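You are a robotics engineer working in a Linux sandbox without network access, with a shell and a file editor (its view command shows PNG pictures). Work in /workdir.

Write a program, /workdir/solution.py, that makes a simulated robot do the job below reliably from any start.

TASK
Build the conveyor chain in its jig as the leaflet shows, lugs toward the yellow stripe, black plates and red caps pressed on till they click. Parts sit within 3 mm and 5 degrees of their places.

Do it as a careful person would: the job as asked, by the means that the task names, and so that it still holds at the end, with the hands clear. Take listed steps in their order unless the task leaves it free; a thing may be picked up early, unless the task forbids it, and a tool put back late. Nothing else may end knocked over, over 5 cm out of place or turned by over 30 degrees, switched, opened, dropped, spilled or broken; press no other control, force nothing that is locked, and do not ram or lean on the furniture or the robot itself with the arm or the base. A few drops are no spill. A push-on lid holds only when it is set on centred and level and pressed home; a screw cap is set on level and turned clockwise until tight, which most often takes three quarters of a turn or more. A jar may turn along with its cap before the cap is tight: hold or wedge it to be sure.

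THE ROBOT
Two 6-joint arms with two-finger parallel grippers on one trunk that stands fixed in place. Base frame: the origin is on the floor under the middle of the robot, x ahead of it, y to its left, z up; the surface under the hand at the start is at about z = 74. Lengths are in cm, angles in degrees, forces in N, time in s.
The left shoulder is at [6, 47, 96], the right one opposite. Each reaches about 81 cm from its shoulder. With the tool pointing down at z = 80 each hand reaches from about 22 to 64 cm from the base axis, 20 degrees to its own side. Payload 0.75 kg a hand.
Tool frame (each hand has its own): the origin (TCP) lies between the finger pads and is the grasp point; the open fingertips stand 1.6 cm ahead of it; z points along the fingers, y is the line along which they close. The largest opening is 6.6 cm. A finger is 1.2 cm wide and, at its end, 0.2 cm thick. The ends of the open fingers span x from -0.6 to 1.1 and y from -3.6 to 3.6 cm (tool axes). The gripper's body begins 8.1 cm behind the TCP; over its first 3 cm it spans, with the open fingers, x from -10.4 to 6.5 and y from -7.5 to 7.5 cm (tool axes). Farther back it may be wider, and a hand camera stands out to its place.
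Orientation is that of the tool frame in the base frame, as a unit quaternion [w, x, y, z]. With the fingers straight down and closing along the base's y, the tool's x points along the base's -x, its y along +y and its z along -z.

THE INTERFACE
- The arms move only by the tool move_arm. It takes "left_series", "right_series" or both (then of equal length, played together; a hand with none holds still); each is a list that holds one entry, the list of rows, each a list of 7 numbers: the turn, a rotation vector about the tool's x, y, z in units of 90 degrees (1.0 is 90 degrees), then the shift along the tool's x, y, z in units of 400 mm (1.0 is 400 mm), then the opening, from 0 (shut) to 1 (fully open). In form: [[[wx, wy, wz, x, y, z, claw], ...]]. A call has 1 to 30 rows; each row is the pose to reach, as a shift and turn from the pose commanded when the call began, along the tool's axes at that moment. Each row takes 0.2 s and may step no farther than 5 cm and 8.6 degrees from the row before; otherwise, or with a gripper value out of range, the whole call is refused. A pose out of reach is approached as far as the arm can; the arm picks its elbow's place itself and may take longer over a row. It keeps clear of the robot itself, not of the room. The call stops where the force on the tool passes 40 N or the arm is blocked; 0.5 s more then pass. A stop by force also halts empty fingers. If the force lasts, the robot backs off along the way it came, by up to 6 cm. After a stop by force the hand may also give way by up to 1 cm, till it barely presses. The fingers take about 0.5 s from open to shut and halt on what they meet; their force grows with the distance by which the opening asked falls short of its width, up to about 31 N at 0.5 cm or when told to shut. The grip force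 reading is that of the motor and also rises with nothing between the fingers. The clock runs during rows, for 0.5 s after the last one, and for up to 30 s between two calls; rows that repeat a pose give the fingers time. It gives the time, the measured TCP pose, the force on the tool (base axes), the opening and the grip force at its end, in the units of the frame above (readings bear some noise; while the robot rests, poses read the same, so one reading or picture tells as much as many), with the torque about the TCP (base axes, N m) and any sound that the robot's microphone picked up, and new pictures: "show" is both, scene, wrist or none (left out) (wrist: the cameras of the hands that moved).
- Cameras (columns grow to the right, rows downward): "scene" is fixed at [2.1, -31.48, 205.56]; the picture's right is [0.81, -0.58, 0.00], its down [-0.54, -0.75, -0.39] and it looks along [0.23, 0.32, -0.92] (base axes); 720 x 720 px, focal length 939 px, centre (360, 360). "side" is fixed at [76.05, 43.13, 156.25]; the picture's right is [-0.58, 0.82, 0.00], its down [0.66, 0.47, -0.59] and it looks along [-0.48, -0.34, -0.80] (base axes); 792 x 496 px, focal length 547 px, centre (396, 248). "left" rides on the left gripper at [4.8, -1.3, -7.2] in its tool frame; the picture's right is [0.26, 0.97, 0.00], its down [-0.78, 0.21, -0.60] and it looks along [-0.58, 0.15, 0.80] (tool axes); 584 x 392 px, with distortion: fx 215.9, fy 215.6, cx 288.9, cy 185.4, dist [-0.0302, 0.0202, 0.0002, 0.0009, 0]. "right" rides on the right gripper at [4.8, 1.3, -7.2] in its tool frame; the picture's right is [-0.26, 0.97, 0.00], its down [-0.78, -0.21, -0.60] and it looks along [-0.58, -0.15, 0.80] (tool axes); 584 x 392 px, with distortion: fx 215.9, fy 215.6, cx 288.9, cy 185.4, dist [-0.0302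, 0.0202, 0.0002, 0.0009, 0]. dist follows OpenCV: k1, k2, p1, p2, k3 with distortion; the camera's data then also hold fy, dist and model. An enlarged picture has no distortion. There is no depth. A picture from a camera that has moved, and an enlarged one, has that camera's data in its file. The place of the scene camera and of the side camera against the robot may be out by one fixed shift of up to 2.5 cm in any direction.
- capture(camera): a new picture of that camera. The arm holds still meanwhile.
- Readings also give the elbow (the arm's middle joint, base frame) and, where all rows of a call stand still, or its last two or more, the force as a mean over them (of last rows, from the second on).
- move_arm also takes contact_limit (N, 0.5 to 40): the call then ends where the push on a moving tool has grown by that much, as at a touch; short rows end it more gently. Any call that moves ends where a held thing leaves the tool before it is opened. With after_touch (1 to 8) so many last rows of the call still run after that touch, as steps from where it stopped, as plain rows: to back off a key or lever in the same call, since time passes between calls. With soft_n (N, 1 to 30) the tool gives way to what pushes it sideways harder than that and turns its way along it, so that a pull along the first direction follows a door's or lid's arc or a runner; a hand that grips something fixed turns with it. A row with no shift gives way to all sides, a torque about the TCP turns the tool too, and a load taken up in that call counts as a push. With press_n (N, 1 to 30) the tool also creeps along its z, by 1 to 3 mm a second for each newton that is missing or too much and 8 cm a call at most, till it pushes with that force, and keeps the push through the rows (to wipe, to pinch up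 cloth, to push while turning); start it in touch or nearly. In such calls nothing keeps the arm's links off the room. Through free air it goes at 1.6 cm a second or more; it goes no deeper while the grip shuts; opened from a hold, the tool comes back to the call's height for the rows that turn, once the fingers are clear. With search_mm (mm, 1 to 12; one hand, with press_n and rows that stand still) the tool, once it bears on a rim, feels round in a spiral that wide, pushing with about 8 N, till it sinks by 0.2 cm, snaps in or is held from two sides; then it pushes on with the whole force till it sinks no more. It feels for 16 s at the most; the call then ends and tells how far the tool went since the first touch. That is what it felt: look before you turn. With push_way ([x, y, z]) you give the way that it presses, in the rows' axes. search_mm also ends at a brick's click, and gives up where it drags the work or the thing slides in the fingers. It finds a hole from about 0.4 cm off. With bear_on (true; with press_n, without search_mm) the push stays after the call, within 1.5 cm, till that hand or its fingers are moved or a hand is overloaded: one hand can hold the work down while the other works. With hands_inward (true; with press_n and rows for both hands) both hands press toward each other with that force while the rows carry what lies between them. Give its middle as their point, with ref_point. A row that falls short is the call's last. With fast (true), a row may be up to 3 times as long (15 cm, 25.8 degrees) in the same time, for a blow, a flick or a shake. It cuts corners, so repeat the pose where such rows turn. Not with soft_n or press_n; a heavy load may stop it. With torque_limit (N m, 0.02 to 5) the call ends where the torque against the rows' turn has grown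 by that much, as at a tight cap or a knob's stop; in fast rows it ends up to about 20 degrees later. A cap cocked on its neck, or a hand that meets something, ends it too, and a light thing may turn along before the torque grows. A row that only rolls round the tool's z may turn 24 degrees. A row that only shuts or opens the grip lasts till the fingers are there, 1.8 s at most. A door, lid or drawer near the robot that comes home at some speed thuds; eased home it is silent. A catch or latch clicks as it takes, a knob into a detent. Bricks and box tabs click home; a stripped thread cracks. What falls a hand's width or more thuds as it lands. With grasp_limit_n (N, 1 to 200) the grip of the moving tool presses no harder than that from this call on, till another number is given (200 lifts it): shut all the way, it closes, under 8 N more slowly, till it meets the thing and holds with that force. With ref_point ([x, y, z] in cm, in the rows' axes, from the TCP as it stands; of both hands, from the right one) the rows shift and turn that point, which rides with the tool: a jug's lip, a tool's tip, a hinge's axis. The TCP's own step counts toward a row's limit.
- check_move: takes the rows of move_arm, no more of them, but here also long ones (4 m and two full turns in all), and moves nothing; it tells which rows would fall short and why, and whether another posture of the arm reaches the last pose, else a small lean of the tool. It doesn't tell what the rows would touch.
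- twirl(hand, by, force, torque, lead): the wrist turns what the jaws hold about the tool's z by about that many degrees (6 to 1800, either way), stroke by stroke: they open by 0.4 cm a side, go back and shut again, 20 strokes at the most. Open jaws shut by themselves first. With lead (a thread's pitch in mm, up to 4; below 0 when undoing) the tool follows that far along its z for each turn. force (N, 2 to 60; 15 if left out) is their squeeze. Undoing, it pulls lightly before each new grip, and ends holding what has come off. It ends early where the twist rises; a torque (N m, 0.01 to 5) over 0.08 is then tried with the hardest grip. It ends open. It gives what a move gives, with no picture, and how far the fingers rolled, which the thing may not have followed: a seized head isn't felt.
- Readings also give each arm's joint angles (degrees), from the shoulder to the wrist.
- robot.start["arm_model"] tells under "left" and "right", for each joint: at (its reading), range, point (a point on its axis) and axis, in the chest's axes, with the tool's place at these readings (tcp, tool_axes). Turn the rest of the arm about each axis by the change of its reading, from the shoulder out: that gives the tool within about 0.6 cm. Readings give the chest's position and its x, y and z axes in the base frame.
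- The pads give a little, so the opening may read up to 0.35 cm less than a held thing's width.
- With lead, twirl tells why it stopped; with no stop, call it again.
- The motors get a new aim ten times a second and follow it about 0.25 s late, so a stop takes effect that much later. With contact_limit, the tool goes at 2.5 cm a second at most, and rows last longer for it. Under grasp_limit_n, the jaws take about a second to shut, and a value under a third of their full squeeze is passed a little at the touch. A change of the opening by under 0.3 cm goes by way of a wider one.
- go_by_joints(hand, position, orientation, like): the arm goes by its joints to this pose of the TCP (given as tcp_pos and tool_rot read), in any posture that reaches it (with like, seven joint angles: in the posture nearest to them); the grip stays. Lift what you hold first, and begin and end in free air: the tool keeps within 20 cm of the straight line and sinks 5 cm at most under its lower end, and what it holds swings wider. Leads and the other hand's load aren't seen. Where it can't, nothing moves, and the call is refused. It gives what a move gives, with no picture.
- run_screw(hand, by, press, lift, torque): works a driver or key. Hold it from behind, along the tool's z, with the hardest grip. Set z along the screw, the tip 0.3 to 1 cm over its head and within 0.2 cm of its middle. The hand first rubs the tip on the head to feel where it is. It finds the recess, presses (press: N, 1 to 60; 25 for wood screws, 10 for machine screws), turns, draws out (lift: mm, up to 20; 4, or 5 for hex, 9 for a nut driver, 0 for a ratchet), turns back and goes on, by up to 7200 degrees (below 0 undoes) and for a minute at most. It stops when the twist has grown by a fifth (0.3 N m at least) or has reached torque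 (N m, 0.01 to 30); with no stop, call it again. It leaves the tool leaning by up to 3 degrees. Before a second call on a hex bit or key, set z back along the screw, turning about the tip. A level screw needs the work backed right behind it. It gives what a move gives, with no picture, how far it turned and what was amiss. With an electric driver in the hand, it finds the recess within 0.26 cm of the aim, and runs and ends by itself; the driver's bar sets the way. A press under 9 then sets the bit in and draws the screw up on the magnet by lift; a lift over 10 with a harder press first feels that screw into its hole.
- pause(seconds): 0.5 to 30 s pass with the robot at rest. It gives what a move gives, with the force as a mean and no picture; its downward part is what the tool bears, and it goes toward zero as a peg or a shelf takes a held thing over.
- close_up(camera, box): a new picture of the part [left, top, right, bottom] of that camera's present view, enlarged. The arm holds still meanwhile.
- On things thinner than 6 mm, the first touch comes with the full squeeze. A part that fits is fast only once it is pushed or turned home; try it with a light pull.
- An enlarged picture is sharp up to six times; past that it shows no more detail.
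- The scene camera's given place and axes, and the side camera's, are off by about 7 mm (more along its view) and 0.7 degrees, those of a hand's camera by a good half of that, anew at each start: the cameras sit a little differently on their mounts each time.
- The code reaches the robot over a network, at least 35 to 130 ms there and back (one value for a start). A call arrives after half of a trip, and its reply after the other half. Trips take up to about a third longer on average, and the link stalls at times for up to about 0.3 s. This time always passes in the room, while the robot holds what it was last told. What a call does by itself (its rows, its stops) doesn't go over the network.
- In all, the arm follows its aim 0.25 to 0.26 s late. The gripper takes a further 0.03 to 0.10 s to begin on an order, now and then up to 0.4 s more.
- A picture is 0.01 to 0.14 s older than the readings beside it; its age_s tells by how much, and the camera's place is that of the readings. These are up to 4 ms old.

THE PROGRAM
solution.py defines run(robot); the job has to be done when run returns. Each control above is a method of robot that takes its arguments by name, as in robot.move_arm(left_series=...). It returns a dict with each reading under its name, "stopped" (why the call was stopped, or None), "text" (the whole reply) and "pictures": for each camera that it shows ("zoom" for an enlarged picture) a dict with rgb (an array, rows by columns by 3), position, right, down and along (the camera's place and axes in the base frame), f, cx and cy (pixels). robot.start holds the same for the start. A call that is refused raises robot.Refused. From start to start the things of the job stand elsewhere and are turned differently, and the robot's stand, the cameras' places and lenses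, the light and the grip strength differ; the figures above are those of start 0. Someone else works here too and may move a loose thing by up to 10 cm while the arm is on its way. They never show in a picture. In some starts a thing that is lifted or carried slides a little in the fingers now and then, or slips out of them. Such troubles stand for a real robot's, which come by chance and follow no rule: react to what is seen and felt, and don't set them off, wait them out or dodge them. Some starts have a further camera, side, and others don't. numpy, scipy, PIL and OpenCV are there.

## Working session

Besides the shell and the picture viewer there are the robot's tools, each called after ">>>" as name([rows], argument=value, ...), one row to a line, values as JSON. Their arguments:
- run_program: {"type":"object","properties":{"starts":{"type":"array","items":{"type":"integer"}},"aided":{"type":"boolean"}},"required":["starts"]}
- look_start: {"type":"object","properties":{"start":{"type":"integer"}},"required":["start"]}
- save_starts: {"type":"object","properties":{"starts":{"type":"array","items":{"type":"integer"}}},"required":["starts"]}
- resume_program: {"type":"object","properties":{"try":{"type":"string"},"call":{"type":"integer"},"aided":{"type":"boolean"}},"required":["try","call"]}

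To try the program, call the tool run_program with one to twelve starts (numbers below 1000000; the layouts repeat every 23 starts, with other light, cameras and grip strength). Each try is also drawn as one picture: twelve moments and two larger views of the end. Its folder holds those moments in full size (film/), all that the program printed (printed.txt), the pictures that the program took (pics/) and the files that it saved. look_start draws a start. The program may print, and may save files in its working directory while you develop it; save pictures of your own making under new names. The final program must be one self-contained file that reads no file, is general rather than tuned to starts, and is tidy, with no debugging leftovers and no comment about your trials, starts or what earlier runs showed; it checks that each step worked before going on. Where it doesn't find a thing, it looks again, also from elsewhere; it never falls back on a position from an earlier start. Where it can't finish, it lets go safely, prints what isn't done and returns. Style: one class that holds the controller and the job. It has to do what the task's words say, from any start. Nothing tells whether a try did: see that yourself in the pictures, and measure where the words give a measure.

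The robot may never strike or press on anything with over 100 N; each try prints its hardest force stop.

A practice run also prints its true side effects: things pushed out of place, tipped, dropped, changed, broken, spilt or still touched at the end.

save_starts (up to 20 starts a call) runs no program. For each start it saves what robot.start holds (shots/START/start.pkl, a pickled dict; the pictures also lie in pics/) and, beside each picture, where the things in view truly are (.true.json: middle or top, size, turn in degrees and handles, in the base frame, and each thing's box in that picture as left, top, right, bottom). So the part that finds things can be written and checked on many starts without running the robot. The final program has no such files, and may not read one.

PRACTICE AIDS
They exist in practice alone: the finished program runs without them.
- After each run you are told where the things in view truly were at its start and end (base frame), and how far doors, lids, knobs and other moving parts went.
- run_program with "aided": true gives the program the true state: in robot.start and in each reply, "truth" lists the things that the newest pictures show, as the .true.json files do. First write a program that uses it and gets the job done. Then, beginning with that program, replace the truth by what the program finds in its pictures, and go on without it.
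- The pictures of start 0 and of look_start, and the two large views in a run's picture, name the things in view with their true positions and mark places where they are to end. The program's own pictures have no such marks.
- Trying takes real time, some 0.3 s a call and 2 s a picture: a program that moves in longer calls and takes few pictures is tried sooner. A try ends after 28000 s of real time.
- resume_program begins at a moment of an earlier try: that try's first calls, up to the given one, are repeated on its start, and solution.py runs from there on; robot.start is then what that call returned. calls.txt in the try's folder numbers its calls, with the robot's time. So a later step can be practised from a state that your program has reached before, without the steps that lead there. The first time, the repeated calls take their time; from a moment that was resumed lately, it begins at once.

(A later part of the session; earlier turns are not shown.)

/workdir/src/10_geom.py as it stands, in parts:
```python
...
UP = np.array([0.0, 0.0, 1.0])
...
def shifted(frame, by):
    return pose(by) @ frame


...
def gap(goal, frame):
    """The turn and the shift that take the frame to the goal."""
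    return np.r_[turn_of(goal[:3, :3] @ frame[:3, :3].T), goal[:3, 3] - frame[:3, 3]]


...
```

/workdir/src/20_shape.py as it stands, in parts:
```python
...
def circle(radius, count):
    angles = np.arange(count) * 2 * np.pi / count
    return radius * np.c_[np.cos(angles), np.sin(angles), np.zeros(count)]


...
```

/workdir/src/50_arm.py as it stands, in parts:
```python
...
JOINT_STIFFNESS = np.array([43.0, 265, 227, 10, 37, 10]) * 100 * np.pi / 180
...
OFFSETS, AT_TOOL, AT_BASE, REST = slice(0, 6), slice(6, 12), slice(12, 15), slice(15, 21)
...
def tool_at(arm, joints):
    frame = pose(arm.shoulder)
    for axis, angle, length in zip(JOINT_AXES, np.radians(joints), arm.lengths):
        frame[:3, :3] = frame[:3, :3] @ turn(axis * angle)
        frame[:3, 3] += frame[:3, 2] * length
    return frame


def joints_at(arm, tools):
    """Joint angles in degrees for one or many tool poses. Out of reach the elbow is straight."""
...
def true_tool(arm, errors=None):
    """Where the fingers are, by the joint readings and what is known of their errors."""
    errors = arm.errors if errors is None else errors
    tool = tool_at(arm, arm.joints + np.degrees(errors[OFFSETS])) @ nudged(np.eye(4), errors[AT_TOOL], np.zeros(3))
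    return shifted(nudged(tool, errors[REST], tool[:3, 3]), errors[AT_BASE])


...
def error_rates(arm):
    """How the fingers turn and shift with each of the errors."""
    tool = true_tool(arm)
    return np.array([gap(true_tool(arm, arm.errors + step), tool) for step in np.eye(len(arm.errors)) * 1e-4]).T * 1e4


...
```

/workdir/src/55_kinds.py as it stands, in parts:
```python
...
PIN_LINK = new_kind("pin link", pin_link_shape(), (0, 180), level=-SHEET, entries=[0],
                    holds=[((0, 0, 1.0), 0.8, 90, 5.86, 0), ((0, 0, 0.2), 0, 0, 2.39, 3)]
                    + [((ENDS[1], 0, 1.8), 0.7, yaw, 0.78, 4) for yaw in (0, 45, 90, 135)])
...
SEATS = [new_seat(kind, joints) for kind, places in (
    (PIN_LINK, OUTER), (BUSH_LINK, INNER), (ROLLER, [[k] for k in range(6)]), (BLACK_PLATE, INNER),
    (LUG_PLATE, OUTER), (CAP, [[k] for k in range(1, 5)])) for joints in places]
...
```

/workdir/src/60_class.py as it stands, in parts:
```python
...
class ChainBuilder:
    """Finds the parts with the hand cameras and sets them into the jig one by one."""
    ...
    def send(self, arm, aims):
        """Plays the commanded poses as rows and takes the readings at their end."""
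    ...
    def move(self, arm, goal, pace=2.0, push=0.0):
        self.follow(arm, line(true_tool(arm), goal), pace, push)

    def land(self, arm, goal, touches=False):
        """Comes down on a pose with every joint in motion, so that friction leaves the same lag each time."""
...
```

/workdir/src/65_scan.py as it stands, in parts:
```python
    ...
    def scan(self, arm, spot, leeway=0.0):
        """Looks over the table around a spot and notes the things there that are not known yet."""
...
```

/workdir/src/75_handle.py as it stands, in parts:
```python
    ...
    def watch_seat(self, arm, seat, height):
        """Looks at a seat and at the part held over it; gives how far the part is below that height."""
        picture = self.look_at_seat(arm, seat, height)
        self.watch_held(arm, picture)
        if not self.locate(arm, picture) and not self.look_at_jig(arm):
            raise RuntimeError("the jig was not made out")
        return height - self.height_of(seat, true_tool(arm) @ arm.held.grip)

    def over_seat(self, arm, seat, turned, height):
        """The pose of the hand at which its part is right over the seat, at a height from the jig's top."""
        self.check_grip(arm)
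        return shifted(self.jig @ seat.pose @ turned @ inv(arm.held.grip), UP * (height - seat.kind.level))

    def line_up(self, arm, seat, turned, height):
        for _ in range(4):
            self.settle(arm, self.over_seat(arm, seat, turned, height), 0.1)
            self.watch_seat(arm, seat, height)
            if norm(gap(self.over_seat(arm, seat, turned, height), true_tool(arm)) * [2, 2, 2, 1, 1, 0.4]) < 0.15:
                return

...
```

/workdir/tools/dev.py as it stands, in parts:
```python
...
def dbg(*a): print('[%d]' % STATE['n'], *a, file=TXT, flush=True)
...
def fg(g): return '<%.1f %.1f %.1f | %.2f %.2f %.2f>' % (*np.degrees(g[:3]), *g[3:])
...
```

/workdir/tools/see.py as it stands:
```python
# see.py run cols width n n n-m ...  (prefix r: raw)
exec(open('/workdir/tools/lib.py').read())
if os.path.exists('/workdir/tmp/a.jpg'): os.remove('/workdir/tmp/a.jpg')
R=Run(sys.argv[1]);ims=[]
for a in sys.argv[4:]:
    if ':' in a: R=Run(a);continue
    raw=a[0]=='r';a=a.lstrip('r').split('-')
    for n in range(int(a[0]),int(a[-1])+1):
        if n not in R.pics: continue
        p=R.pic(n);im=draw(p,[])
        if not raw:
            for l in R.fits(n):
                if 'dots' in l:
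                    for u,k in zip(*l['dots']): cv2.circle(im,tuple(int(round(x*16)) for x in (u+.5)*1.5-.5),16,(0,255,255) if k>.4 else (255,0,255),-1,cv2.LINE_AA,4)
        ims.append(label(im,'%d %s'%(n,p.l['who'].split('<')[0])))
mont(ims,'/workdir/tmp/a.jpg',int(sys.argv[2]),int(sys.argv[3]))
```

View /workdir/tmp/a.jpg

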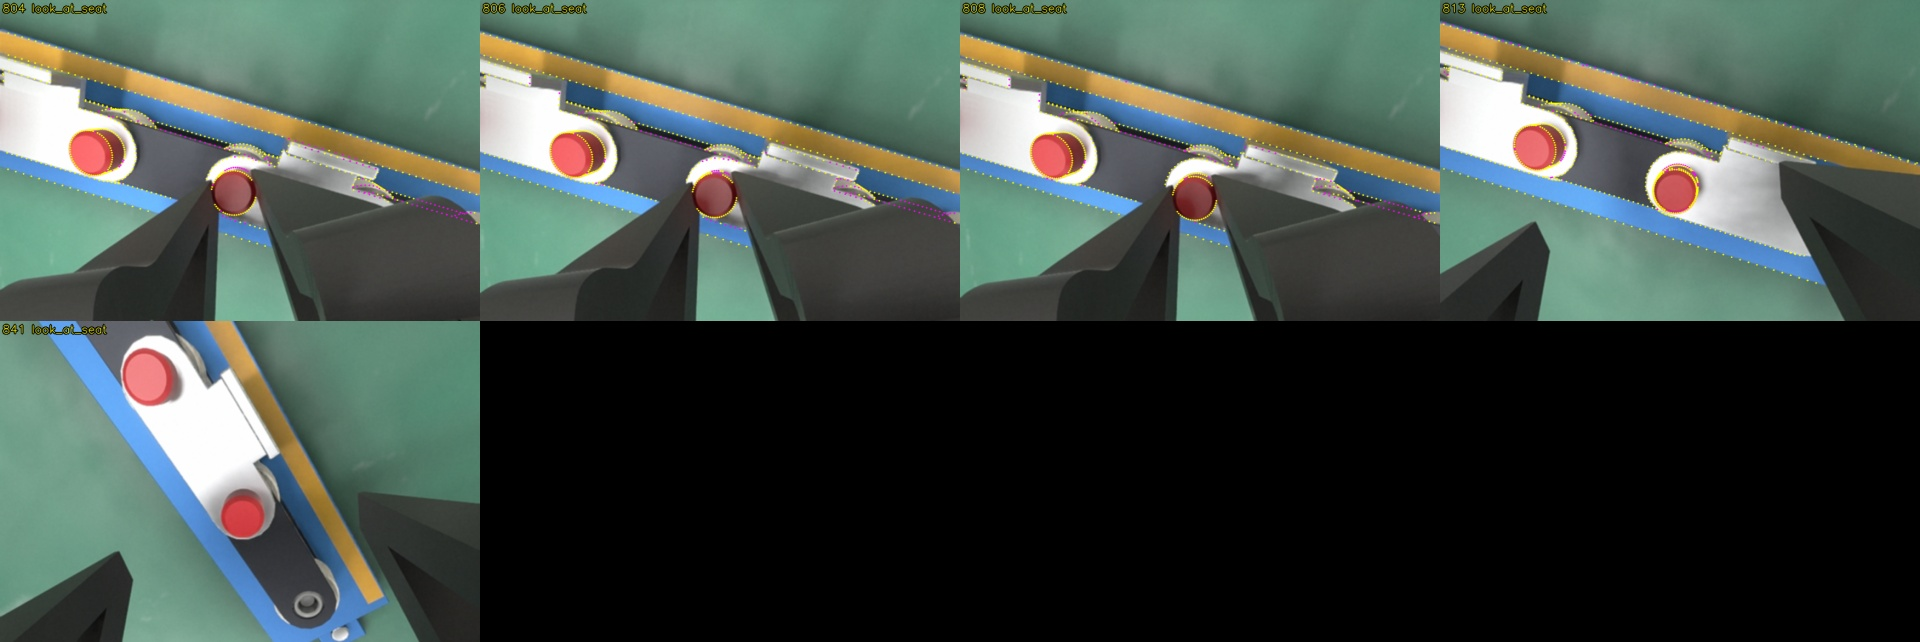

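```bash
cd /workdir && grep -h "PUSH.*click" runs/020_*/log.txt | awk '{print ($4>"h=2.5"?"cap":"plate"),$3}' | sort | uniq -c; W=190 ./lg 020:19 463 500 "fit jig|settle|miss"; python3 tools/see.py 020:19 4 480 464-491
```

```text
      1 cap 17
     20 cap 5
     15 cap 9
     27 plate 5
[463] fit roller shows<check_seat<fill s=0.80 n=121 (47.94 -8.68 76.40 y-91.7 t0.2) <-0.0 -0.2 0.0 | -0.02 0.01 -0.00>
[463] SEATED roller [5] 0.80 121 
[463] PLAN black plate [0, 1] left cost 1.7 (51.86 40.66 74.07 y46.7 t4.7) tool (51.75 40.65 75.73 y47.1 t4.6) w 2.39 1.6 True (48.63 14.16 78.00 y-91.7 t0.0)
[464] r swing<park<travel 11 (31.64 -39.93 98.57 y0.1 t1.2) lag [ 0. -0. 0.4 -0.6 -0.3 0.2] F [4.5, 2.1, 0.2] w 6.61
[465] l swing<travel<approach 8 (51.70 40.36 82.67 y47.4 t4.2) lag [ 0.1 -0. 0.9 0.7 -0.7 -0.2] F [1.3, 0.3, 1.5] w 6.58
[466] fit black plate sight<approach<advance s=0.76 n=122 (52.05 40.88 74.05 y46.4 t3.3) <1.4 -0.2 -0.4 | 0.20 0.22 -0.02>
[468] fit black plate sight<pick<advance s=0.73 n=122 (52.01 40.83 73.99 y46.2 t3.0) <0.6 0.6 -0.2 | -0.04 -0.05 -0.06>
[468] fit black plate sight<pick<advance s=0.73 n=121 (52.01 40.83 74.00 y46.2 t3.1) <1.2 1.5 -0.3 | -0.04 -0.05 -0.05>
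[468] fit black plate sight<pick<advance s=0.73 n=122 (52.01 40.83 73.99 y46.2 t3.0) <-0.0 -0.2 0.0 | 0.00 0.00 -0.01>
[468] fit black plate sight<pick<advance s=0.73 n=122 (52.02 40.84 73.97 y46.1 t2.8) <-4.4 5.3 -0.4 | 0.05 0.12 0.02>
[468] fit black plate sight<pick<advance s=0.73 n=122 (52.01 40.83 73.99 y46.2 t3.0) <0.2 0.6 -0.0 | -0.00 -0.01 0.02>
[468] fit black plate sight<pick<advance s=0.69 n=121 (52.06 40.87 74.00 y46.2 t4.3) <5.6 -3.7 -0.1 | 0.00 -0.01 -0.04>
[468] fit black plate sight<pick<advance s=0.73 n=122 (52.01 40.83 73.99 y46.2 t3.0) <1.2 -0.6 -0.1 | -0.04 -0.04 -0.01>
[468] fit black plate sight<pick<advance s=0.42 n=121 (52.10 40.90 74.08 y45.1 t4.7) <-7.5 7.4 3.3 | -0.09 -0.02 -0.02>
[468] fit black plate sight<pick<advance s=0.73 n=122 (52.02 40.84 73.96 y46.2 t3.0) <-4.3 5.3 1.1 | -0.08 -0.05 -0.12>
[468] fit black plate sight<pick<advance s=0.50 n=122 (52.45 41.28 73.94 y48.1 t13.0) <3.7 -3.5 -2.2 | 0.04 0.18 -0.33>
[468] fit black plate sight<pick<advance s=0.50 n=122 (52.46 41.31 73.90 y48.0 t12.7) <0.3 -0.0 -0.1 | 0.01 0.02 -0.04>
[468] fit black plate sight<pick<advance s=0.66 n=123 (52.05 40.85 74.05 y46.6 t9.0) <2.8 5.1 -0.2 | -0.00 -0.03 0.00>
[468] fit black plate sight<pick<advance s=0.68 n=123 (52.05 40.86 74.02 y46.4 t6.9) <1.8 1.6 -0.3 | 0.00 0.01 -0.03>
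[468] fit black plate sight<pick<advance s=0.70 n=123 (52.02 40.86 73.95 y46.0 t5.3) <-4.1 -4.4 -0.0 | -0.03 -0.02 -0.09>
[468] fit black plate sight<pick<advance s=0.72 n=122 (52.02 40.85 73.97 y46.1 t3.5) <-1.7 -1.8 0.2 | -0.00 -0.02 0.02>
[473] l land<pick<advance 9 (51.98 40.68 75.49 y46.1 t5.1) lag [ 0.3 0.3 0.4 0.6 -0.3 -0.4] F [2.0, 0.1, 5.5] w 4.0
[474] l set_opening<pick<advance 1 (51.83 40.99 75.43 y46.5 t5.0) lag [ 0. 0.4 0.1 0.4 -0.3 -0.2] F [-2.8, 0.7, 6.6] w 2.32
[475] l move<pick<advance 3 (51.92 40.56 78.22 y46.3 t5.1) lag [-0. -1.1 -0.7 0.7 0.3 -0.1] F [-0.3, -0.1, -3.8] w 2.32
[476] fit black plate watch_held<look_at_held<pick s=0.82 n=101 (52.03 40.59 76.77 y46.1 t3.3) <-0.2 0.1 -0.1 | -0.01 0.02 0.03>
[477] l swing<travel<insert 22 (48.36 14.28 83.19 y-91.9 t8.4) lag [ 0.1 0.4 0.2 0.1 -0.4 0. ] F [2.1, -0.1, 1.7] w 2.26
[479] fit black plate watch_held<watch_seat<insert s=0.58 n=96 (48.35 14.08 81.39 y-93.8 t0.7) <0.3 0.4 -2.0 | -0.11 -0.01 -0.29>
[483] REPLY stopped in row 7 (left hand): the held thing left the tool; the commanded pose is now the measured one {'stopped in row 7 (left hand)': 'the held thing left the tool; the command
[483] TROUBLE the left arm stopped: stopped in row 7 (left hand): the held thing left the tool; the commanded pose is now the measured one
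[484] l move<leave<recover 1 (48.75 14.44 81.93 y-89.9 t8.3) lag [ 0.1 -0.7 -0. -0.1 -0.2 0.1] F [0.0, 0.0, -1.9] w 0.0
[485] l set_opening<let_go<leave 1 (48.74 14.45 81.96 y-89.9 t8.3) lag [ 0.1 -0.6 -0. -0.1 -0.3 0.1] F [-0.3, -0.5, -1.9] w 0.81
[486] l move<leave<recover 3 (48.92 14.45 85.94 y-89.8 t8.6) lag [ 0. -1.1 -0.3 -0.1 0.1 0. ] F [-0.2, 0.2, -3.6] w 0.81
[487] l set_opening<check_seat<fill 1 (48.97 14.41 86.27 y-89.9 t8.5) lag [ 0.1 -0.9 0.1 -0.3 -0.4 0.1] F [0.4, -0.1, -2.9] w 6.61
[488] fit black plate shows<check_seat<fill s=0.16 n=121 (48.62 14.17 78.00 y-91.7 t0.0) <-0.0 0.0 0.0 | -0.02 0.02 -0.00>
[488] SEATED black plate [0, 1] 0.16 121 
[488] NOTE shows
[488] PLAN black plate [0, 1] left cost 0.5 (48.67 14.20 80.19 y-91.7 t0.2) tool (48.67 14.20 81.29 y88.3 t0.2) w 2.39 1.6 True (48.63 14.16 78.00 y-91.7 t0.0)
[489] l swing<travel<approach 23 (48.58 14.28 88.73 y73.9 t1.1) lag [-0.1 0.7 -0.7 -0. 0.2 -0.1] F [-3.5, 2.9, -0.4] w 6.61
[490] l swing<travel<approach 2 (48.49 14.18 88.86 y88.2 t0.5) lag [-0.1 0.6 -0.4 0.2 0. -0.2] F [-6.0, 4.7, -1.3] w 6.61
[491] fit black plate sight<approach<advance s=0.16 n=122 (48.72 14.36 79.87 y-91.8 t1.5) <-1.6 -0.2 -0.1 | 0.05 0.16 -0.31>
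[491] fit black plate sight<approach<advance s=0.24 n=122 (49.35 13.91 80.83 y-93.7 t7.9) <-5.9 -2.6 -1.3 | 0.13 -0.09 0.74>
[491] fit black plate sight<approach<advance s=0.29 n=123 (49.37 13.80 81.23 y-92.5 t11.4) <-3.9 -0.4 1.2 | 0.02 -0.11 0.40>
[491] fit black plate sight<approach<advance s=0.29 n=122 (49.36 13.82 81.15 y-92.7 t10.8) <-0.9 -2.9 0.2 | 0.13 -0.07 1.09>
[491] fit black plate sight<approach<advance s=0.31 n=123 (49.37 13.78 81.30 y-92.4 t12.1) <-1.3 -0.0 0.4 | 0.01 -0.04 0.15>
[491] fit black plate sight<approach<advance s=0.15 n=122 (49.32 14.01 80.36 y-94.1 t7.1) <-0.7 -0.2 -2.2 | 0.11 0.02 0.27>
[491] fit black plate sight<approach<advance s=0.20 n=122 (49.34 13.94 81.04 y-93.2 t5.4) <-2.2 -0.7 0.8 | 0.02 -0.07 0.68>
[491] fit black plate sight<approach<advance s=0.26 n=122 (49.34 13.54 80.31 y-95.2 t24.7) <-5.9 -1.4 -1.8 | 0.17 -0.12 0.31>
[491] fit black plate sight<approach<advance s=0.29 n=122 (49.36 13.43 80.63 y-94.4 t26.5) <-1.8 0.1 0.8 | 0.02 -0.11 0.33>
[491] fit black plate sight<approach<advance s=0.22 n=121 (49.19 14.04 79.60 y-98.7 t18.4) <2.3 0.4 -1.9 | 0.07 0.18 -0.46>
[491] fit black plate sight<approach<advance s=0.27 n=120 (49.15 14.03 79.56 y-98.5 t21.2) <2.6 -1.2 -0.1 | -0.04 -0.01 -0.04>
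[491] fit black plate sight<approach<advance s=0.25 n=122 (49.21 13.93 80.43 y-95.0 t10.4) <-0.9 0.1 -2.8 | 0.02 -0.16 0.30>
[491] fit black plate sight<approach<advance s=0.25 n=121 (49.20 13.95 80.35 y-95.4 t10.7) <-0.1 0.3 -0.4 | -0.01 0.02 -0.08>
[491] fit black plate sight<approach<advance s=0.22 n=122 (49.27 14.01 80.31 y-95.6 t14.1) <1.2 -0.4 -3.4 | 0.09 -0.08 0.19>
[491] fit black plate sight<approach<advance s=0.23 n=123 (49.28 14.01 80.31 y-96.1 t14.5) <0.4 -0.4 -0.6 | 0.00 -0.00 0.00>
[492] l swing<travel<scan 13 (43.68 14.14 106.38 y0.2 t0.5) lag [ 0.1 -0.8 -0.6 -0.1 0.2 0.7] F [0.7, -1.1, -2.5] w 6.61
[493] PLAN black plate [0, 1] left cost 1.7 (56.26 26.36 74.18 y18.6 t4.8) tool (56.07 26.16 75.82 y-162.1 t10.6) w 2.39 1.6 True (48.63 14.16 78.00 y-91.7 t0.0)
[494] l swing<travel<approach 23 (55.88 26.06 83.26 y-161.9 t10.3) lag [-0. 1. 0. 0.7 -0.3 -0.4] F [1.3, -0.4, 2.6] w 6.61
[495] fit black plate sight<approach<advance s=0.87 n=121 (56.30 26.41 74.12 y18.4 t4.6) <-0.3 -0.7 -0.1 | 0.04 0.04 -0.06>
[498] fit black plate sight<pick<advance s=0.86 n=121 (56.27 26.41 74.12 y18.4 t4.1) <-0.7 -0.5 -0.0 | -0.03 0.00 -0.00>
[500] l land<pick<advance 9 (56.11 26.04 75.63 y-162.2 t11.1) lag [ 0.4 0.7 0.5 -0.1 -0.4 0.2] F [0.0, -1.8, 7.3] w 4.03
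```

View /workdir/tmp/a.jpg

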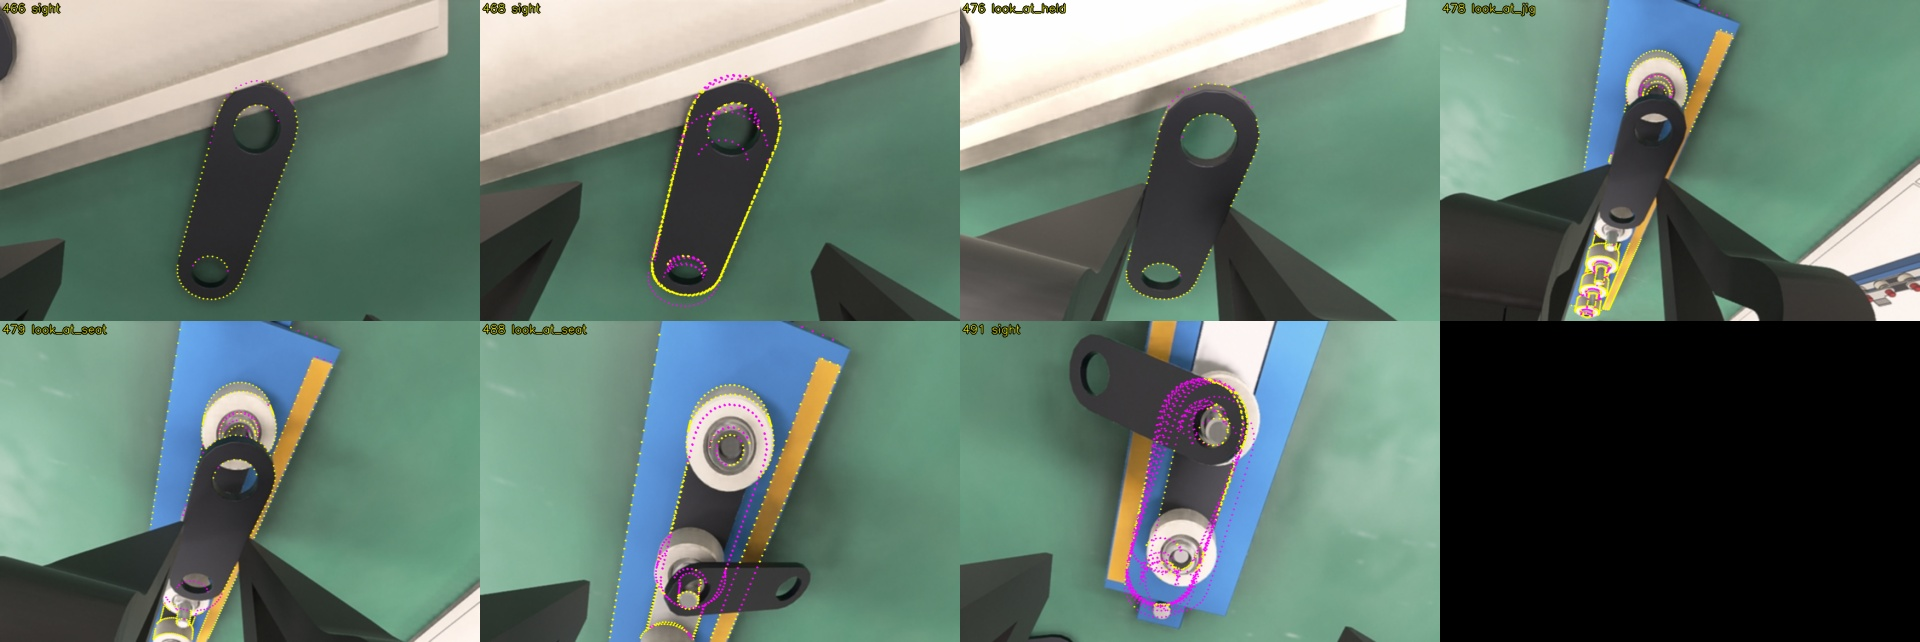

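```bash
cd /workdir && W=150 ./lg 020:9 130 140 "fit|miss"; W=130 ./lg 020:11 186 187 "miss"| head -8; grep -E "ENTRY|MORE|PLAN" runs/020_start11/log.txt | awk '{n=substr($1,2)+0} n>=190 && n<440' | cut -c1-150; python3 tools/see.py 020:9 4 480 r142-150 020:11 187 208-212 r220 r305-312
```

```text
[130] l land<settle<line_up 7 (37.48 3.25 79.10 y176.7 t31.1) lag [ 0.1 0.3 0.3 -0.2 -0.6 0.2] F [-0.1, -0.6, 1.5] w 5.7
[132] l land<settle<line_up 7 (37.41 3.47 79.02 y173.2 t30.3) lag [ 0.2 0.3 0.3 -0.4 -0.9 0.3] F [-0.3, 0.5, 0.8] w 5.7
[133] l land<settle<line_up 7 (37.60 3.39 79.11 y173.0 t30.6) lag [-0. 0.4 0.2 -0. -0.4 0.2] F [-0.4, 0.1, 2.4] w 5.7
[134] l land<settle<line_up 7 (37.54 3.40 79.03 y172.5 t30.7) lag [ 0. 0.4 0.1 -0.4 -0.3 0.3] F [0.2, -0.5, 2.8] w 5.7
[136] l land<settle<line_up 7 (37.54 3.32 79.07 y172.6 t30.4) lag [ 0. 0.3 0.5 0.2 -0.7 -0.3] F [0.4, -0.6, 1.5] w 5.7
[138] REPLY stopped in row 4 (left hand): the held thing left the tool; the commanded pose is now the measured one {'stopped in row 4 (left hand)': 't
[138] l land<enter<insert 9 (37.55 3.32 79.49 y174.5 t31.3) lag [ 0.6 1.2 1.3 0.3 -3.5 1. ] F [-1.0, 3.2, 0.5] w 0.0
[138] TROUBLE the left arm stopped: stopped in row 4 (left hand): the held thing left the tool; the commanded pose is now the measured one
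[139] l move<leave<recover 1 (37.56 3.28 79.52 y175.1 t31.3) lag [-0.1 -0.6 0.1 -0.2 -0.4 0.1] F [0.5, 0.7, -1.1] w 0.0
[140] l set_opening<let_go<leave 1 (37.51 3.10 79.52 y175.4 t31.2) lag [-0.1 -0.5 0. -0.1 0.1 0.3] F [0.9, -2.4, -2.0] w 0.81
[186] l move<pick<advance 2 (33.82 50.37 79.30 y-12.9 t7.3) lag [ 0.2 -0.8 -0.1 1. -0.2 -0.6] F [0.2, -0.5, -3.5] w 1.74
[187] fit bush link watch_held<look_at_held<pick s=0.32 n=245 (33.11 48.03 76.75 y78.4 t4.9) <5.2 0.8 1.2 | 0.02 0.04 -0.32>
[187] fit bush link watch_held<look_at_held<pick s=0.61 n=244 (33.18 48.31 76.47 y77.4 t11.4) <11.2 -3.5 0.4 | 0.38 0.31 -0.51>
[187] fit bush link watch_held<look_at_held<pick s=0.62 n=243 (33.18 48.31 76.47 y77.4 t11.4) <0.0 0.0 -0.0 | -0.00 -0.00 0.00>
[187] TROUBLE the bush link has slid in the fingers
[195] PLAN bush link [0, 1] left cost 0.9 (24.92 39.95 74.00 y-83.7 t0.0) tool (25.37 37.44 76.25 y6.3 t8.0) w 1.48 1.6 True (42.31 15.16 76.00 y-91.7
[222] ENTRY bush link [0, 1] 3.7 0 h=3.28 <0.2 -0.8 -1.5 | 0.02 0.04 3.25> 
[224] MORE 0.15
[226] ENTRY bush link [0, 1] 2.0 0 h=1.84 <-3.3 0.1 -1.9 | 0.04 -0.02 1.84> 
[230] ENTRY bush link [0, 1] 2.0 1 h=1.96 <-2.3 -0.3 -3.3 | 0.09 0.19 1.95> 
[233] MORE 0.13
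[235] ENTRY bush link [0, 1] 2.0 2 h=1.86 <-1.9 0.1 -1.1 | 0.07 0.05 1.85> 
[238] MORE 0.20
[240] ENTRY bush link [0, 1] 2.0 3 h=1.80 <-2.1 0.5 -0.1 | 0.06 0.02 1.77> 
[244] MORE 0.15
[246] ENTRY bush link [0, 1] 2.0 4 h=1.84 <-1.8 -0.6 -0.8 | 0.06 0.02 1.81> 
[249] MORE 0.18
[251] ENTRY bush link [0, 1] 2.0 5 h=1.83 <-2.3 0.0 -1.4 | 0.06 0.01 1.83> 
[255] MORE 0.13
[257] ENTRY bush link [0, 1] 2.0 6 h=1.87 <-1.1 -0.3 -0.1 | 0.05 0.05 1.85> 
[261] ENTRY bush link [0, 1] 2.0 7 h=1.95 <-2.4 -0.7 -0.6 | 0.05 0.07 1.92> 
[265] ENTRY bush link [0, 1] 2.0 8 h=2.13 <-0.9 -1.1 0.4 | 0.51 0.12 2.09> 
[269] ENTRY bush link [0, 1] 2.0 9 h=1.61 <-0.2 1.0 0.3 | -0.00 0.08 1.56> 
[276] PLAN bush link [2, 3] left cost 0.6 (31.80 24.07 74.00 y74.9 t0.0) tool (31.30 21.57 76.25 y-15.1 t8.0) w 1.48 1.6 True (42.00 5.00 76.00 y-91.7
[283] PLAN bush link [2, 3] left cost 0.6 (31.87 24.01 73.99 y74.7 t0.0) tool (31.37 21.52 76.25 y-15.3 t8.0) w 1.48 1.6 True (42.00 5.00 76.00 y-91.7
[290] PLAN bush link [2, 3] left cost 0.7 (35.67 33.16 74.00 y80.3 t0.0) tool (35.42 30.62 76.25 y-9.7 t8.0) w 1.48 1.6 True (42.00 5.00 76.00 y-91.7 
[309] ENTRY bush link [2, 3] 3.7 0 h=3.80 <-0.3 -0.2 -0.3 | 0.30 0.23 3.79> 
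[313] ENTRY bush link [2, 3] 3.7 1 h=3.65 <-1.0 0.1 -0.9 | 0.07 0.14 3.64> 
[317] ENTRY bush link [2, 3] 3.7 2 h=3.69 <-2.5 -0.4 -1.3 | 0.14 0.14 3.67> 
[320] ENTRY bush link [2, 3] 3.7 3 h=3.81 <0.7 -0.4 -0.6 | 0.32 0.48 3.80> 
[324] ENTRY bush link [2, 3] 3.7 4 h=3.69 <0.3 -0.3 -0.8 | 0.13 0.12 3.68> 
[327] ENTRY bush link [2, 3] 3.7 5 h=3.71 <0.3 0.1 -0.7 | 0.12 0.16 3.70> 
[331] ENTRY bush link [2, 3] 3.7 6 h=3.78 <0.8 -0.4 -1.0 | 0.36 0.19 3.76> 
[335] ENTRY bush link [2, 3] 3.7 7 h=3.80 <1.0 -0.4 -0.1 | 0.46 0.32 3.78> 
[339] ENTRY bush link [2, 3] 3.7 8 h=3.80 <0.2 -0.4 -0.3 | 0.30 0.34 3.78> 
[343] ENTRY bush link [2, 3] 3.7 9 h=3.62 <0.4 -0.0 -0.8 | 0.09 0.09 3.62> 
[347] ENTRY bush link [2, 3] 3.7 10 h=3.69 <0.9 0.3 -1.0 | 0.13 0.12 3.67> 
[351] ENTRY bush link [2, 3] 3.7 11 h=3.67 <0.4 0.1 -1.1 | 0.13 0.09 3.67> 
[354] ENTRY bush link [2, 3] 3.7 12 h=3.78 <0.7 -0.2 -0.3 | 0.45 0.28 3.77> 
[357] ENTRY bush link [2, 3] 3.7 13 h=3.76 <0.2 -0.7 -1.3 | 0.38 0.23 3.73> 
[367] PLAN bush link [2, 3] left cost 0.6 (30.00 17.00 74.00 y120.0 t0.0) tool (31.42 14.89 76.25 y30.0 t8.0) w 1.48 1.6 True (42.00 5.00 76.00 y-91.7
[387] MORE 0.09
[389] ENTRY bush link [2, 3] 3.7 0 h=3.61 <-1.7 0.1 -1.2 | 0.05 0.10 3.61> 
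[393] MORE 0.09
[395] ENTRY bush link [2, 3] 3.7 1 h=3.60 <-1.3 0.1 -0.9 | 0.07 0.08 3.60> 
[399] ENTRY bush link [2, 3] 3.7 2 h=3.78 <-0.4 -0.5 -0.3 | 0.28 0.31 3.76> 
[402] ENTRY bush link [2, 3] 3.7 3 h=3.65 <-0.3 -0.1 -0.2 | 0.10 0.11 3.65> 
[406] ENTRY bush link [2, 3] 3.7 4 h=3.80 <0.3 -0.3 -0.3 | 0.15 0.39 3.78> 
[410] MORE 0.11
[412] ENTRY bush link [2, 3] 3.7 5 h=3.60 <-0.0 -0.1 -0.4 | 0.07 0.04 3.60> 
[415] ENTRY bush link [2, 3] 3.7 6 h=3.81 <0.6 -0.4 -0.3 | 0.35 0.29 3.80> 
[419] ENTRY bush link [2, 3] 3.7 7 h=3.79 <0.4 -0.3 -1.0 | 0.25 0.20 3.78> 
[423] ENTRY bush link [2, 3] 3.7 8 h=3.78 <-0.6 -0.6 -0.4 | 0.14 0.27 3.76> 
[427] ENTRY bush link [2, 3] 3.7 9 h=3.79 <0.6 -0.2 -0.7 | 0.19 0.34 3.78> 
[430] ENTRY bush link [2, 3] 3.7 10 h=3.24 <0.3 0.4 -0.0 | 0.02 0.01 3.22> 
[437] PLAN bush link [4, 5] left cost 2.4 (54.00 20.00 74.00 y120.0 t0.0) tool (52.24 21.92 76.27 y30.0 t24.0) w 1.48 1.6 True (41.69 -5.16 76.00 y-91
```

View /workdir/tmp/a.jpg

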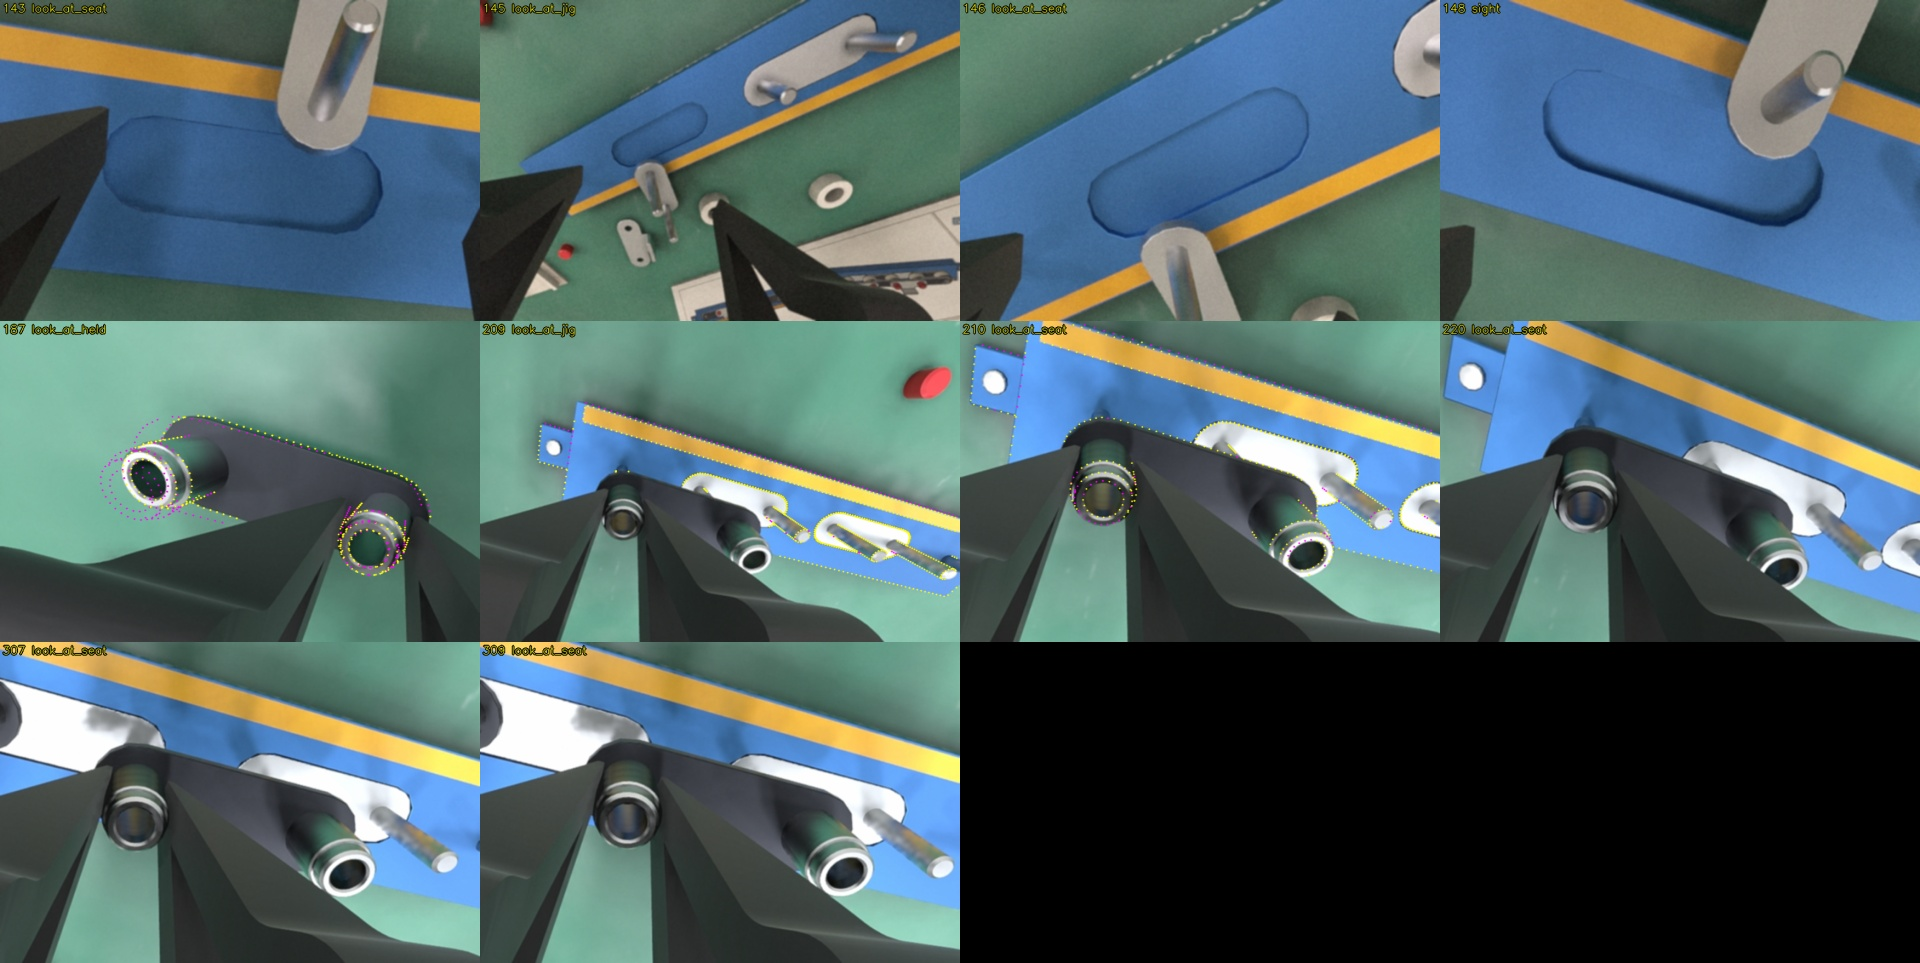

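```bash
cd /workdir && W=140 ./lg 020:11 301 331 "fit jig|ENTRY" | sed 's/watch_held<watch_seat<//; s/land<settle<//; s/elbow.*//' | paste -sd' ' | sed 's/ \(\[[0-9]*\] l \)/\n\1/g' | sed 's/\[[0-9]*\] miss/miss/; s/\[[0-9]*\] fit bush link [a-z_]*//; s/F \[[^]]*\] w [0-9.]*//' | cut -c1-220; W=150 ./lg 020:9 108 137 "fit jig|miss|land"
```

```text
[301] l swing<travel<insert 23 (41.86 9.91 86.41 y-164.9 t6.8) lag [ 0. 0.2 -0.3 0. -0.1 0.7] 
[302] l swing<travel<insert 3 (41.86 7.66 83.59 y179.1 t8.4) lag [ 0.1 0. 0.5 -0.3 -0.6 0.6]   s=0.70 n=209 (42.03 5.01 81.44 y88.8 t0.2) <-0.0 0.0 -0.1 | -0.01 -0.01 -0.02>
[305] l line_up 6 (41.86 7.59 82.00 y178.7 t8.3) lag [ 0.2 0.1 0.4 -0.5 -0.3 0.5]  miss <-0.0 -0.0 -0.2 | 0.06 -0.05 0.19> 
[306] l line_up 7 (41.91 7.58 82.08 y178.5 t8.2) lag [ 0.2 0. 0.5 -0.3 -0.4 0.2]  miss <-0.0 -0.1 0.1 | 0.01 -0.04 0.11>   s=0.69 n=209 (42.05 4.88 80.01 y88.2 t0.2) <-0.1 -0.0 0.1 | 0.00 0.00 0.01>
[308] l land<enter<insert 9 (42.09 7.37 81.82 y178.6 t8.7) lag [ 0.2 0.3 1.2 -0.6 -1. 0.5]  miss <0.1 0.4 -0.1 | -0.17 0.16 -0.53>   s=0.69 n=209 (42.23 4.68 79.79 y88.0 t0.4) <0.0 0.8 -0.3 | -0.03 -0.00 0.02>
[310] l enter 7 (41.81 7.69 82.08 y178.9 t9.1) lag [ 0.2 0.2 0.3 -0.6 -0.7 0.6]  miss <-0.3 -0.1 -0.2 | 0.09 -0.16 -0.01> 
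[311] l enter 7 (41.90 7.58 82.08 y178.3 t9.1) lag [ 0.2 0.2 0.4 -0.5 -0.7 0.1]  miss <-0.1 -0.1 0.4 | -0.00 -0.05 -0.02> 
[312] l land<enter<insert 9 (42.01 7.59 81.73 y178.5 t9.2) lag [ 0.1 0.4 1. -0.7 -1.6 0.1]  miss <-0.4 0.0 0.1 | -0.11 -0.06 -0.46>   s=0.69 n=207 (42.19 4.90 79.64 y87.4 t1.0) <-0.1 1.2 -0.7 | -0.06 0.00 0.01>
[314] l enter 7 (41.85 7.54 81.78 y179.7 t10.3) lag [ 0.2 0. 0.1 -0.5 -0.2 0.8]  miss <0.1 -0.0 -0.3 | 0.04 -0.02 0.29> 
[315] l enter 7 (41.82 7.38 82.13 y179.2 t10.2) lag [ 0.3 0. 0.6 -0.3 -0.7 0.4]  miss <0.0 -0.1 0.2 | 0.07 0.15 -0.07> 
[316] l land<enter<insert 9 (42.05 7.57 81.71 y179.2 t10.5) lag [ 0.1 0.6 0.3 -0.4 -0.6 0. ]  miss <0.2 0.2 0.3 | -0.15 -0.04 -0.45>   s=0.67 n=203 (42.11 4.85 79.67 y86.9 t2.6) <0.0 2.9 -1.0 | -0.13 -0.01 -0.00>
[318] l enter 7 (41.93 7.59 82.15 y-179.7 t13.2) lag [ 0.2 0.2 0.3 -0.4 -0.5 0.2]  miss <0.1 0.0 0.1 | -0.06 -0.06 -0.08> 
[319] l land<enter<insert 9 (42.23 7.36 81.82 y-179.7 t13.8) lag [ 0.2 0.4 0.9 -0.6 -0.6 0.1]  miss <0.4 0.6 0.2 | -0.29 0.17 -0.56>   s=0.66 n=203 (42.48 4.66 79.80 y87.7 t0.8) <-0.2 0.1 -0.3 | -0.01 0.00 0.03>
[321] l enter 7 (41.98 7.55 82.01 y-179.2 t13.6) lag [ 0.2 0.1 0.4 -0.6 -0.3 0.6]  miss <0.0 0.2 -0.1 | -0.12 -0.03 0.04> 
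[322] l enter 7 (41.77 7.61 81.99 y-179.4 t13.0) lag [ 0.2 0.1 0.4 -0.3 -0.7 0.3]  miss <-0.2 -0.4 -0.0 | 0.09 -0.08 0.06> 
[323] l land<enter<insert 9 (41.93 7.56 81.73 y-179.9 t13.7) lag [ 0.2 0.6 0.4 -0.6 -0.8 -0.1]  miss <-0.0 0.4 0.6 | -0.06 0.03 -0.49>   s=0.66 n=201 (42.11 4.86 79.68 y87.4 t0.4) <-0.3 0.3 -0.3 | -0.04 -0.01 -0.01>
[325] l enter 8 (41.84 7.50 82.01 y-179.2 t13.6) lag [ 0.3 -0.1 0.6 -0.5 -0.9 0.4]  miss <-0.2 -0.1 0.0 | 0.03 0.02 0.05> 
[326] l land<enter<insert 9 (41.97 7.50 81.73 y-179.4 t13.8) lag [ 0.2 0.2 1. -0.5 -1.4 -0. ]  miss <-0.2 0.2 0.2 | -0.16 0.02 -0.47>   s=0.67 n=199 (42.16 4.87 79.71 y87.6 t0.3) <0.0 -0.0 -0.4 | -0.02 -0.00 0.00>
[328] l enter 8 (41.90 7.41 82.17 y-178.8 t13.9) lag [ 0.3 0.1 0.4 -0.6 -0.4 0.5]  miss <0.2 0.3 0.1 | -0.03 0.11 -0.12> 
[329] l enter 7 (41.88 7.39 82.04 y-178.9 t13.7) lag [ 0.3 -0.1 0.7 -0.5 -0.5 0.3]  miss <0.1 0.1 0.2 | -0.01 0.13 0.01> 
[330] l land<enter<insert 9 (41.97 7.33 81.78 y-178.7 t13.9) lag [ 0.3 0.4 0.9 -0.6 -0.9 0.4]  miss <0.2 0.3 0.0 | -0.10 0.12 -0.53>   s=0.66 n=193 (42.19 4.64 79.76 y87.3 t0.9) <-0.2 -0.4 -0.8 | -0.03 -0.00 0.02>
[108] fit pin link shows<check_seat<fill s=0.85 n=217 (38.24 13.41 75.62 y-89.0 t0.5) <0.0 0.5 -0.1 | -0.00 0.00 0.02>
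[108] SEATED pin link [1, 2] 0.85 217 
[108] PLAN pin link [3, 4] left cost 10.9 (21.80 22.07 74.00 y-69.0 t0.0) tool (22.63 22.39 76.42 y21.0 t32.0) w 5.86 1.6 True (38.43 3.25 75.60 y-89.
[109] l swing<travel<approach 8 (22.41 22.46 83.54 y20.7 t31.9) lag [-0. 0.8 -0. -0. -0.2 -0.2] F [1.1, -0.1, 2.6] w 6.6
[110] fit pin link sight<approach<advance s=0.76 n=224 (21.81 22.02 74.03 y-68.9 t0.8) <0.1 0.8 0.1 | 0.01 -0.06 0.03>
[113] fit pin link sight<pick<advance s=0.77 n=221 (21.82 22.00 74.08 y-68.9 t0.7) <0.1 0.7 -0.0 | 0.02 -0.01 0.05>
[116] l set_opening<pick<advance 1 (22.73 22.26 76.56 y20.9 t31.8) lag [ 0.2 0.6 0.5 -0.3 -0.3 0.2] F [0.5, -1.0, 4.2] w 5.74
[117] l move<pick<advance 2 (22.98 22.18 79.29 y20.6 t31.4) lag [-0.1 -1. 0.5 -0.2 -0.2 0.1] F [-0.2, -0.3, -4.8] w 5.74
[118] fit pin link watch_held<look_at_held<pick s=0.70 n=204 (22.17 21.81 76.93 y-68.8 t0.3) <0.1 0.7 -0.0 | 0.04 0.03 0.04>
[119] l swing<travel<insert 23 (35.19 10.93 86.60 y-126.6 t16.0) lag [ 0.1 0.4 -0.3 -0.3 -0.8 0.6] F [-2.8, 4.4, 0.3] w 5.74
[120] l swing<travel<insert 9 (37.61 3.55 80.44 y-179.1 t31.4) lag [-0.1 0.3 0.2 -0.5 -0.6 0.6] F [-0.1, -0.9, 1.2] w 5.74
[122] fit pin link watch_held<watch_seat<insert s=0.83 n=203 (38.69 3.56 77.84 y95.4 t0.7) <0.1 -0.1 4.0 | 0.04 -0.00 -0.12>
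[127] fit pin link watch_held<watch_seat<line_up s=0.83 n=203 (38.63 3.23 76.44 y91.1 t0.1) <-0.1 -0.0 -0.0 | 0.00 -0.01 -0.01>
[131] fit pin link watch_held<watch_seat<line_up s=0.79 n=202 (38.63 3.23 76.47 y95.7 t1.3) <1.1 -0.6 4.5 | 0.02 0.03 -0.03>
[135] fit pin link watch_held<watch_seat<line_up s=0.80 n=202 (38.67 3.24 76.39 y90.9 t0.2) <0.0 -0.0 0.0 | 0.00 0.01 0.00>
[137] fit pin link watch_held<watch_seat<line_up s=0.84 n=202 (38.65 3.19 76.44 y91.1 t0.2) <-0.0 -0.0 0.1 | -0.00 -0.00 0.00>
```

```bash
cd /workdir && cat > tmp/x1.py <<'EOF'
SEATS[:] = [SEATS[0], SEATS[1], SEATS[3]]
ChainBuilder.survey = lambda self, arm, leeway=0: [self.scan(arm, self.jig[:2, 3] + (a, b * arm.sign)) for a, b in ((-14, 12), (2, 12), (18, 12), (18, 36), (2, 36), (-14, 36))]
_enter = ChainBuilder.enter
def lean(self, arm, push): return joints_at(arm, arm.aim) - push * error_rates(arm)[5, OFFSETS] / JOINT_STIFFNESS
def rub2(self, arm, size, rows=28):
    beats = np.arange(1, rows + 1) * np.pi / 2
    swings = np.outer(np.sin(beats * 4 / rows), [0.55, 0, 0, 0, 0, 0.55]) + np.outer(np.sin(beats), [0, 0, 0, 0, 1.6, 0])
    self.send(arm, [tool_at(arm, j) for j in joints_at(arm, arm.aim) + swings * size])
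def rub3(self, arm, size, rows=18):
    beats = np.arange(1, rows + 1) * np.pi / 3
    swings = np.outer(np.cos(beats), [0, 0, 0, 1.4, 0, 0]) + np.outer(np.sin(beats), [0, 0, 0, 0, 1.1, 0]) + np.outer(np.sin(beats / 3), [0, 0, 0, 0, 0, 1.0])
    self.send(arm, [tool_at(arm, j) for j in joints_at(arm, arm.aim) + np.vstack([swings * size, np.zeros(6)])])
def enter(self, arm, seat, turned, entry):
    if seat.kind is PIN_LINK: return _enter(self, arm, seat, turned, entry)
    rng = np.random.default_rng(1)
    for trial in range(STATE.get('trial', 0), 45):
        STATE['trial'] = trial + 1
        k = trial % 3
        aside = circle(0.1, 5)[trial // 3 % 5]
        out = []; g0 = arm.held.grip
        self.land(arm, shifted(self.over_seat(arm, seat, turned, entry - (0.5 if k == 0 else 0.2)), aside), touches=True)
        if k: self.send(arm, [tool_at(arm, lean(self, arm, p)) for p in (1, 2, 3)])
        out.append(self.watch_seat(arm, seat, entry))
        if out[-1] < 0.25:
            (rub3 if k == 2 else rub2)(self, arm, 1.0)
            out.append(self.watch_seat(arm, seat, entry))
        dbg('EXP', k, trial // 3 % 5, np.round(out, 2).tolist(), fg(gap(arm.held.grip, g0)))
        self.move(arm, shifted(true_tool(arm), UP * (out[-1] + 0.5)))
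        self.line_up(arm, seat, turned, entry + 0.4)
    return _enter(self, arm, seat, turned, entry)
ChainBuilder.enter = enter
EOF
./mk tmp/x1.py
```

```text
(no output)
```

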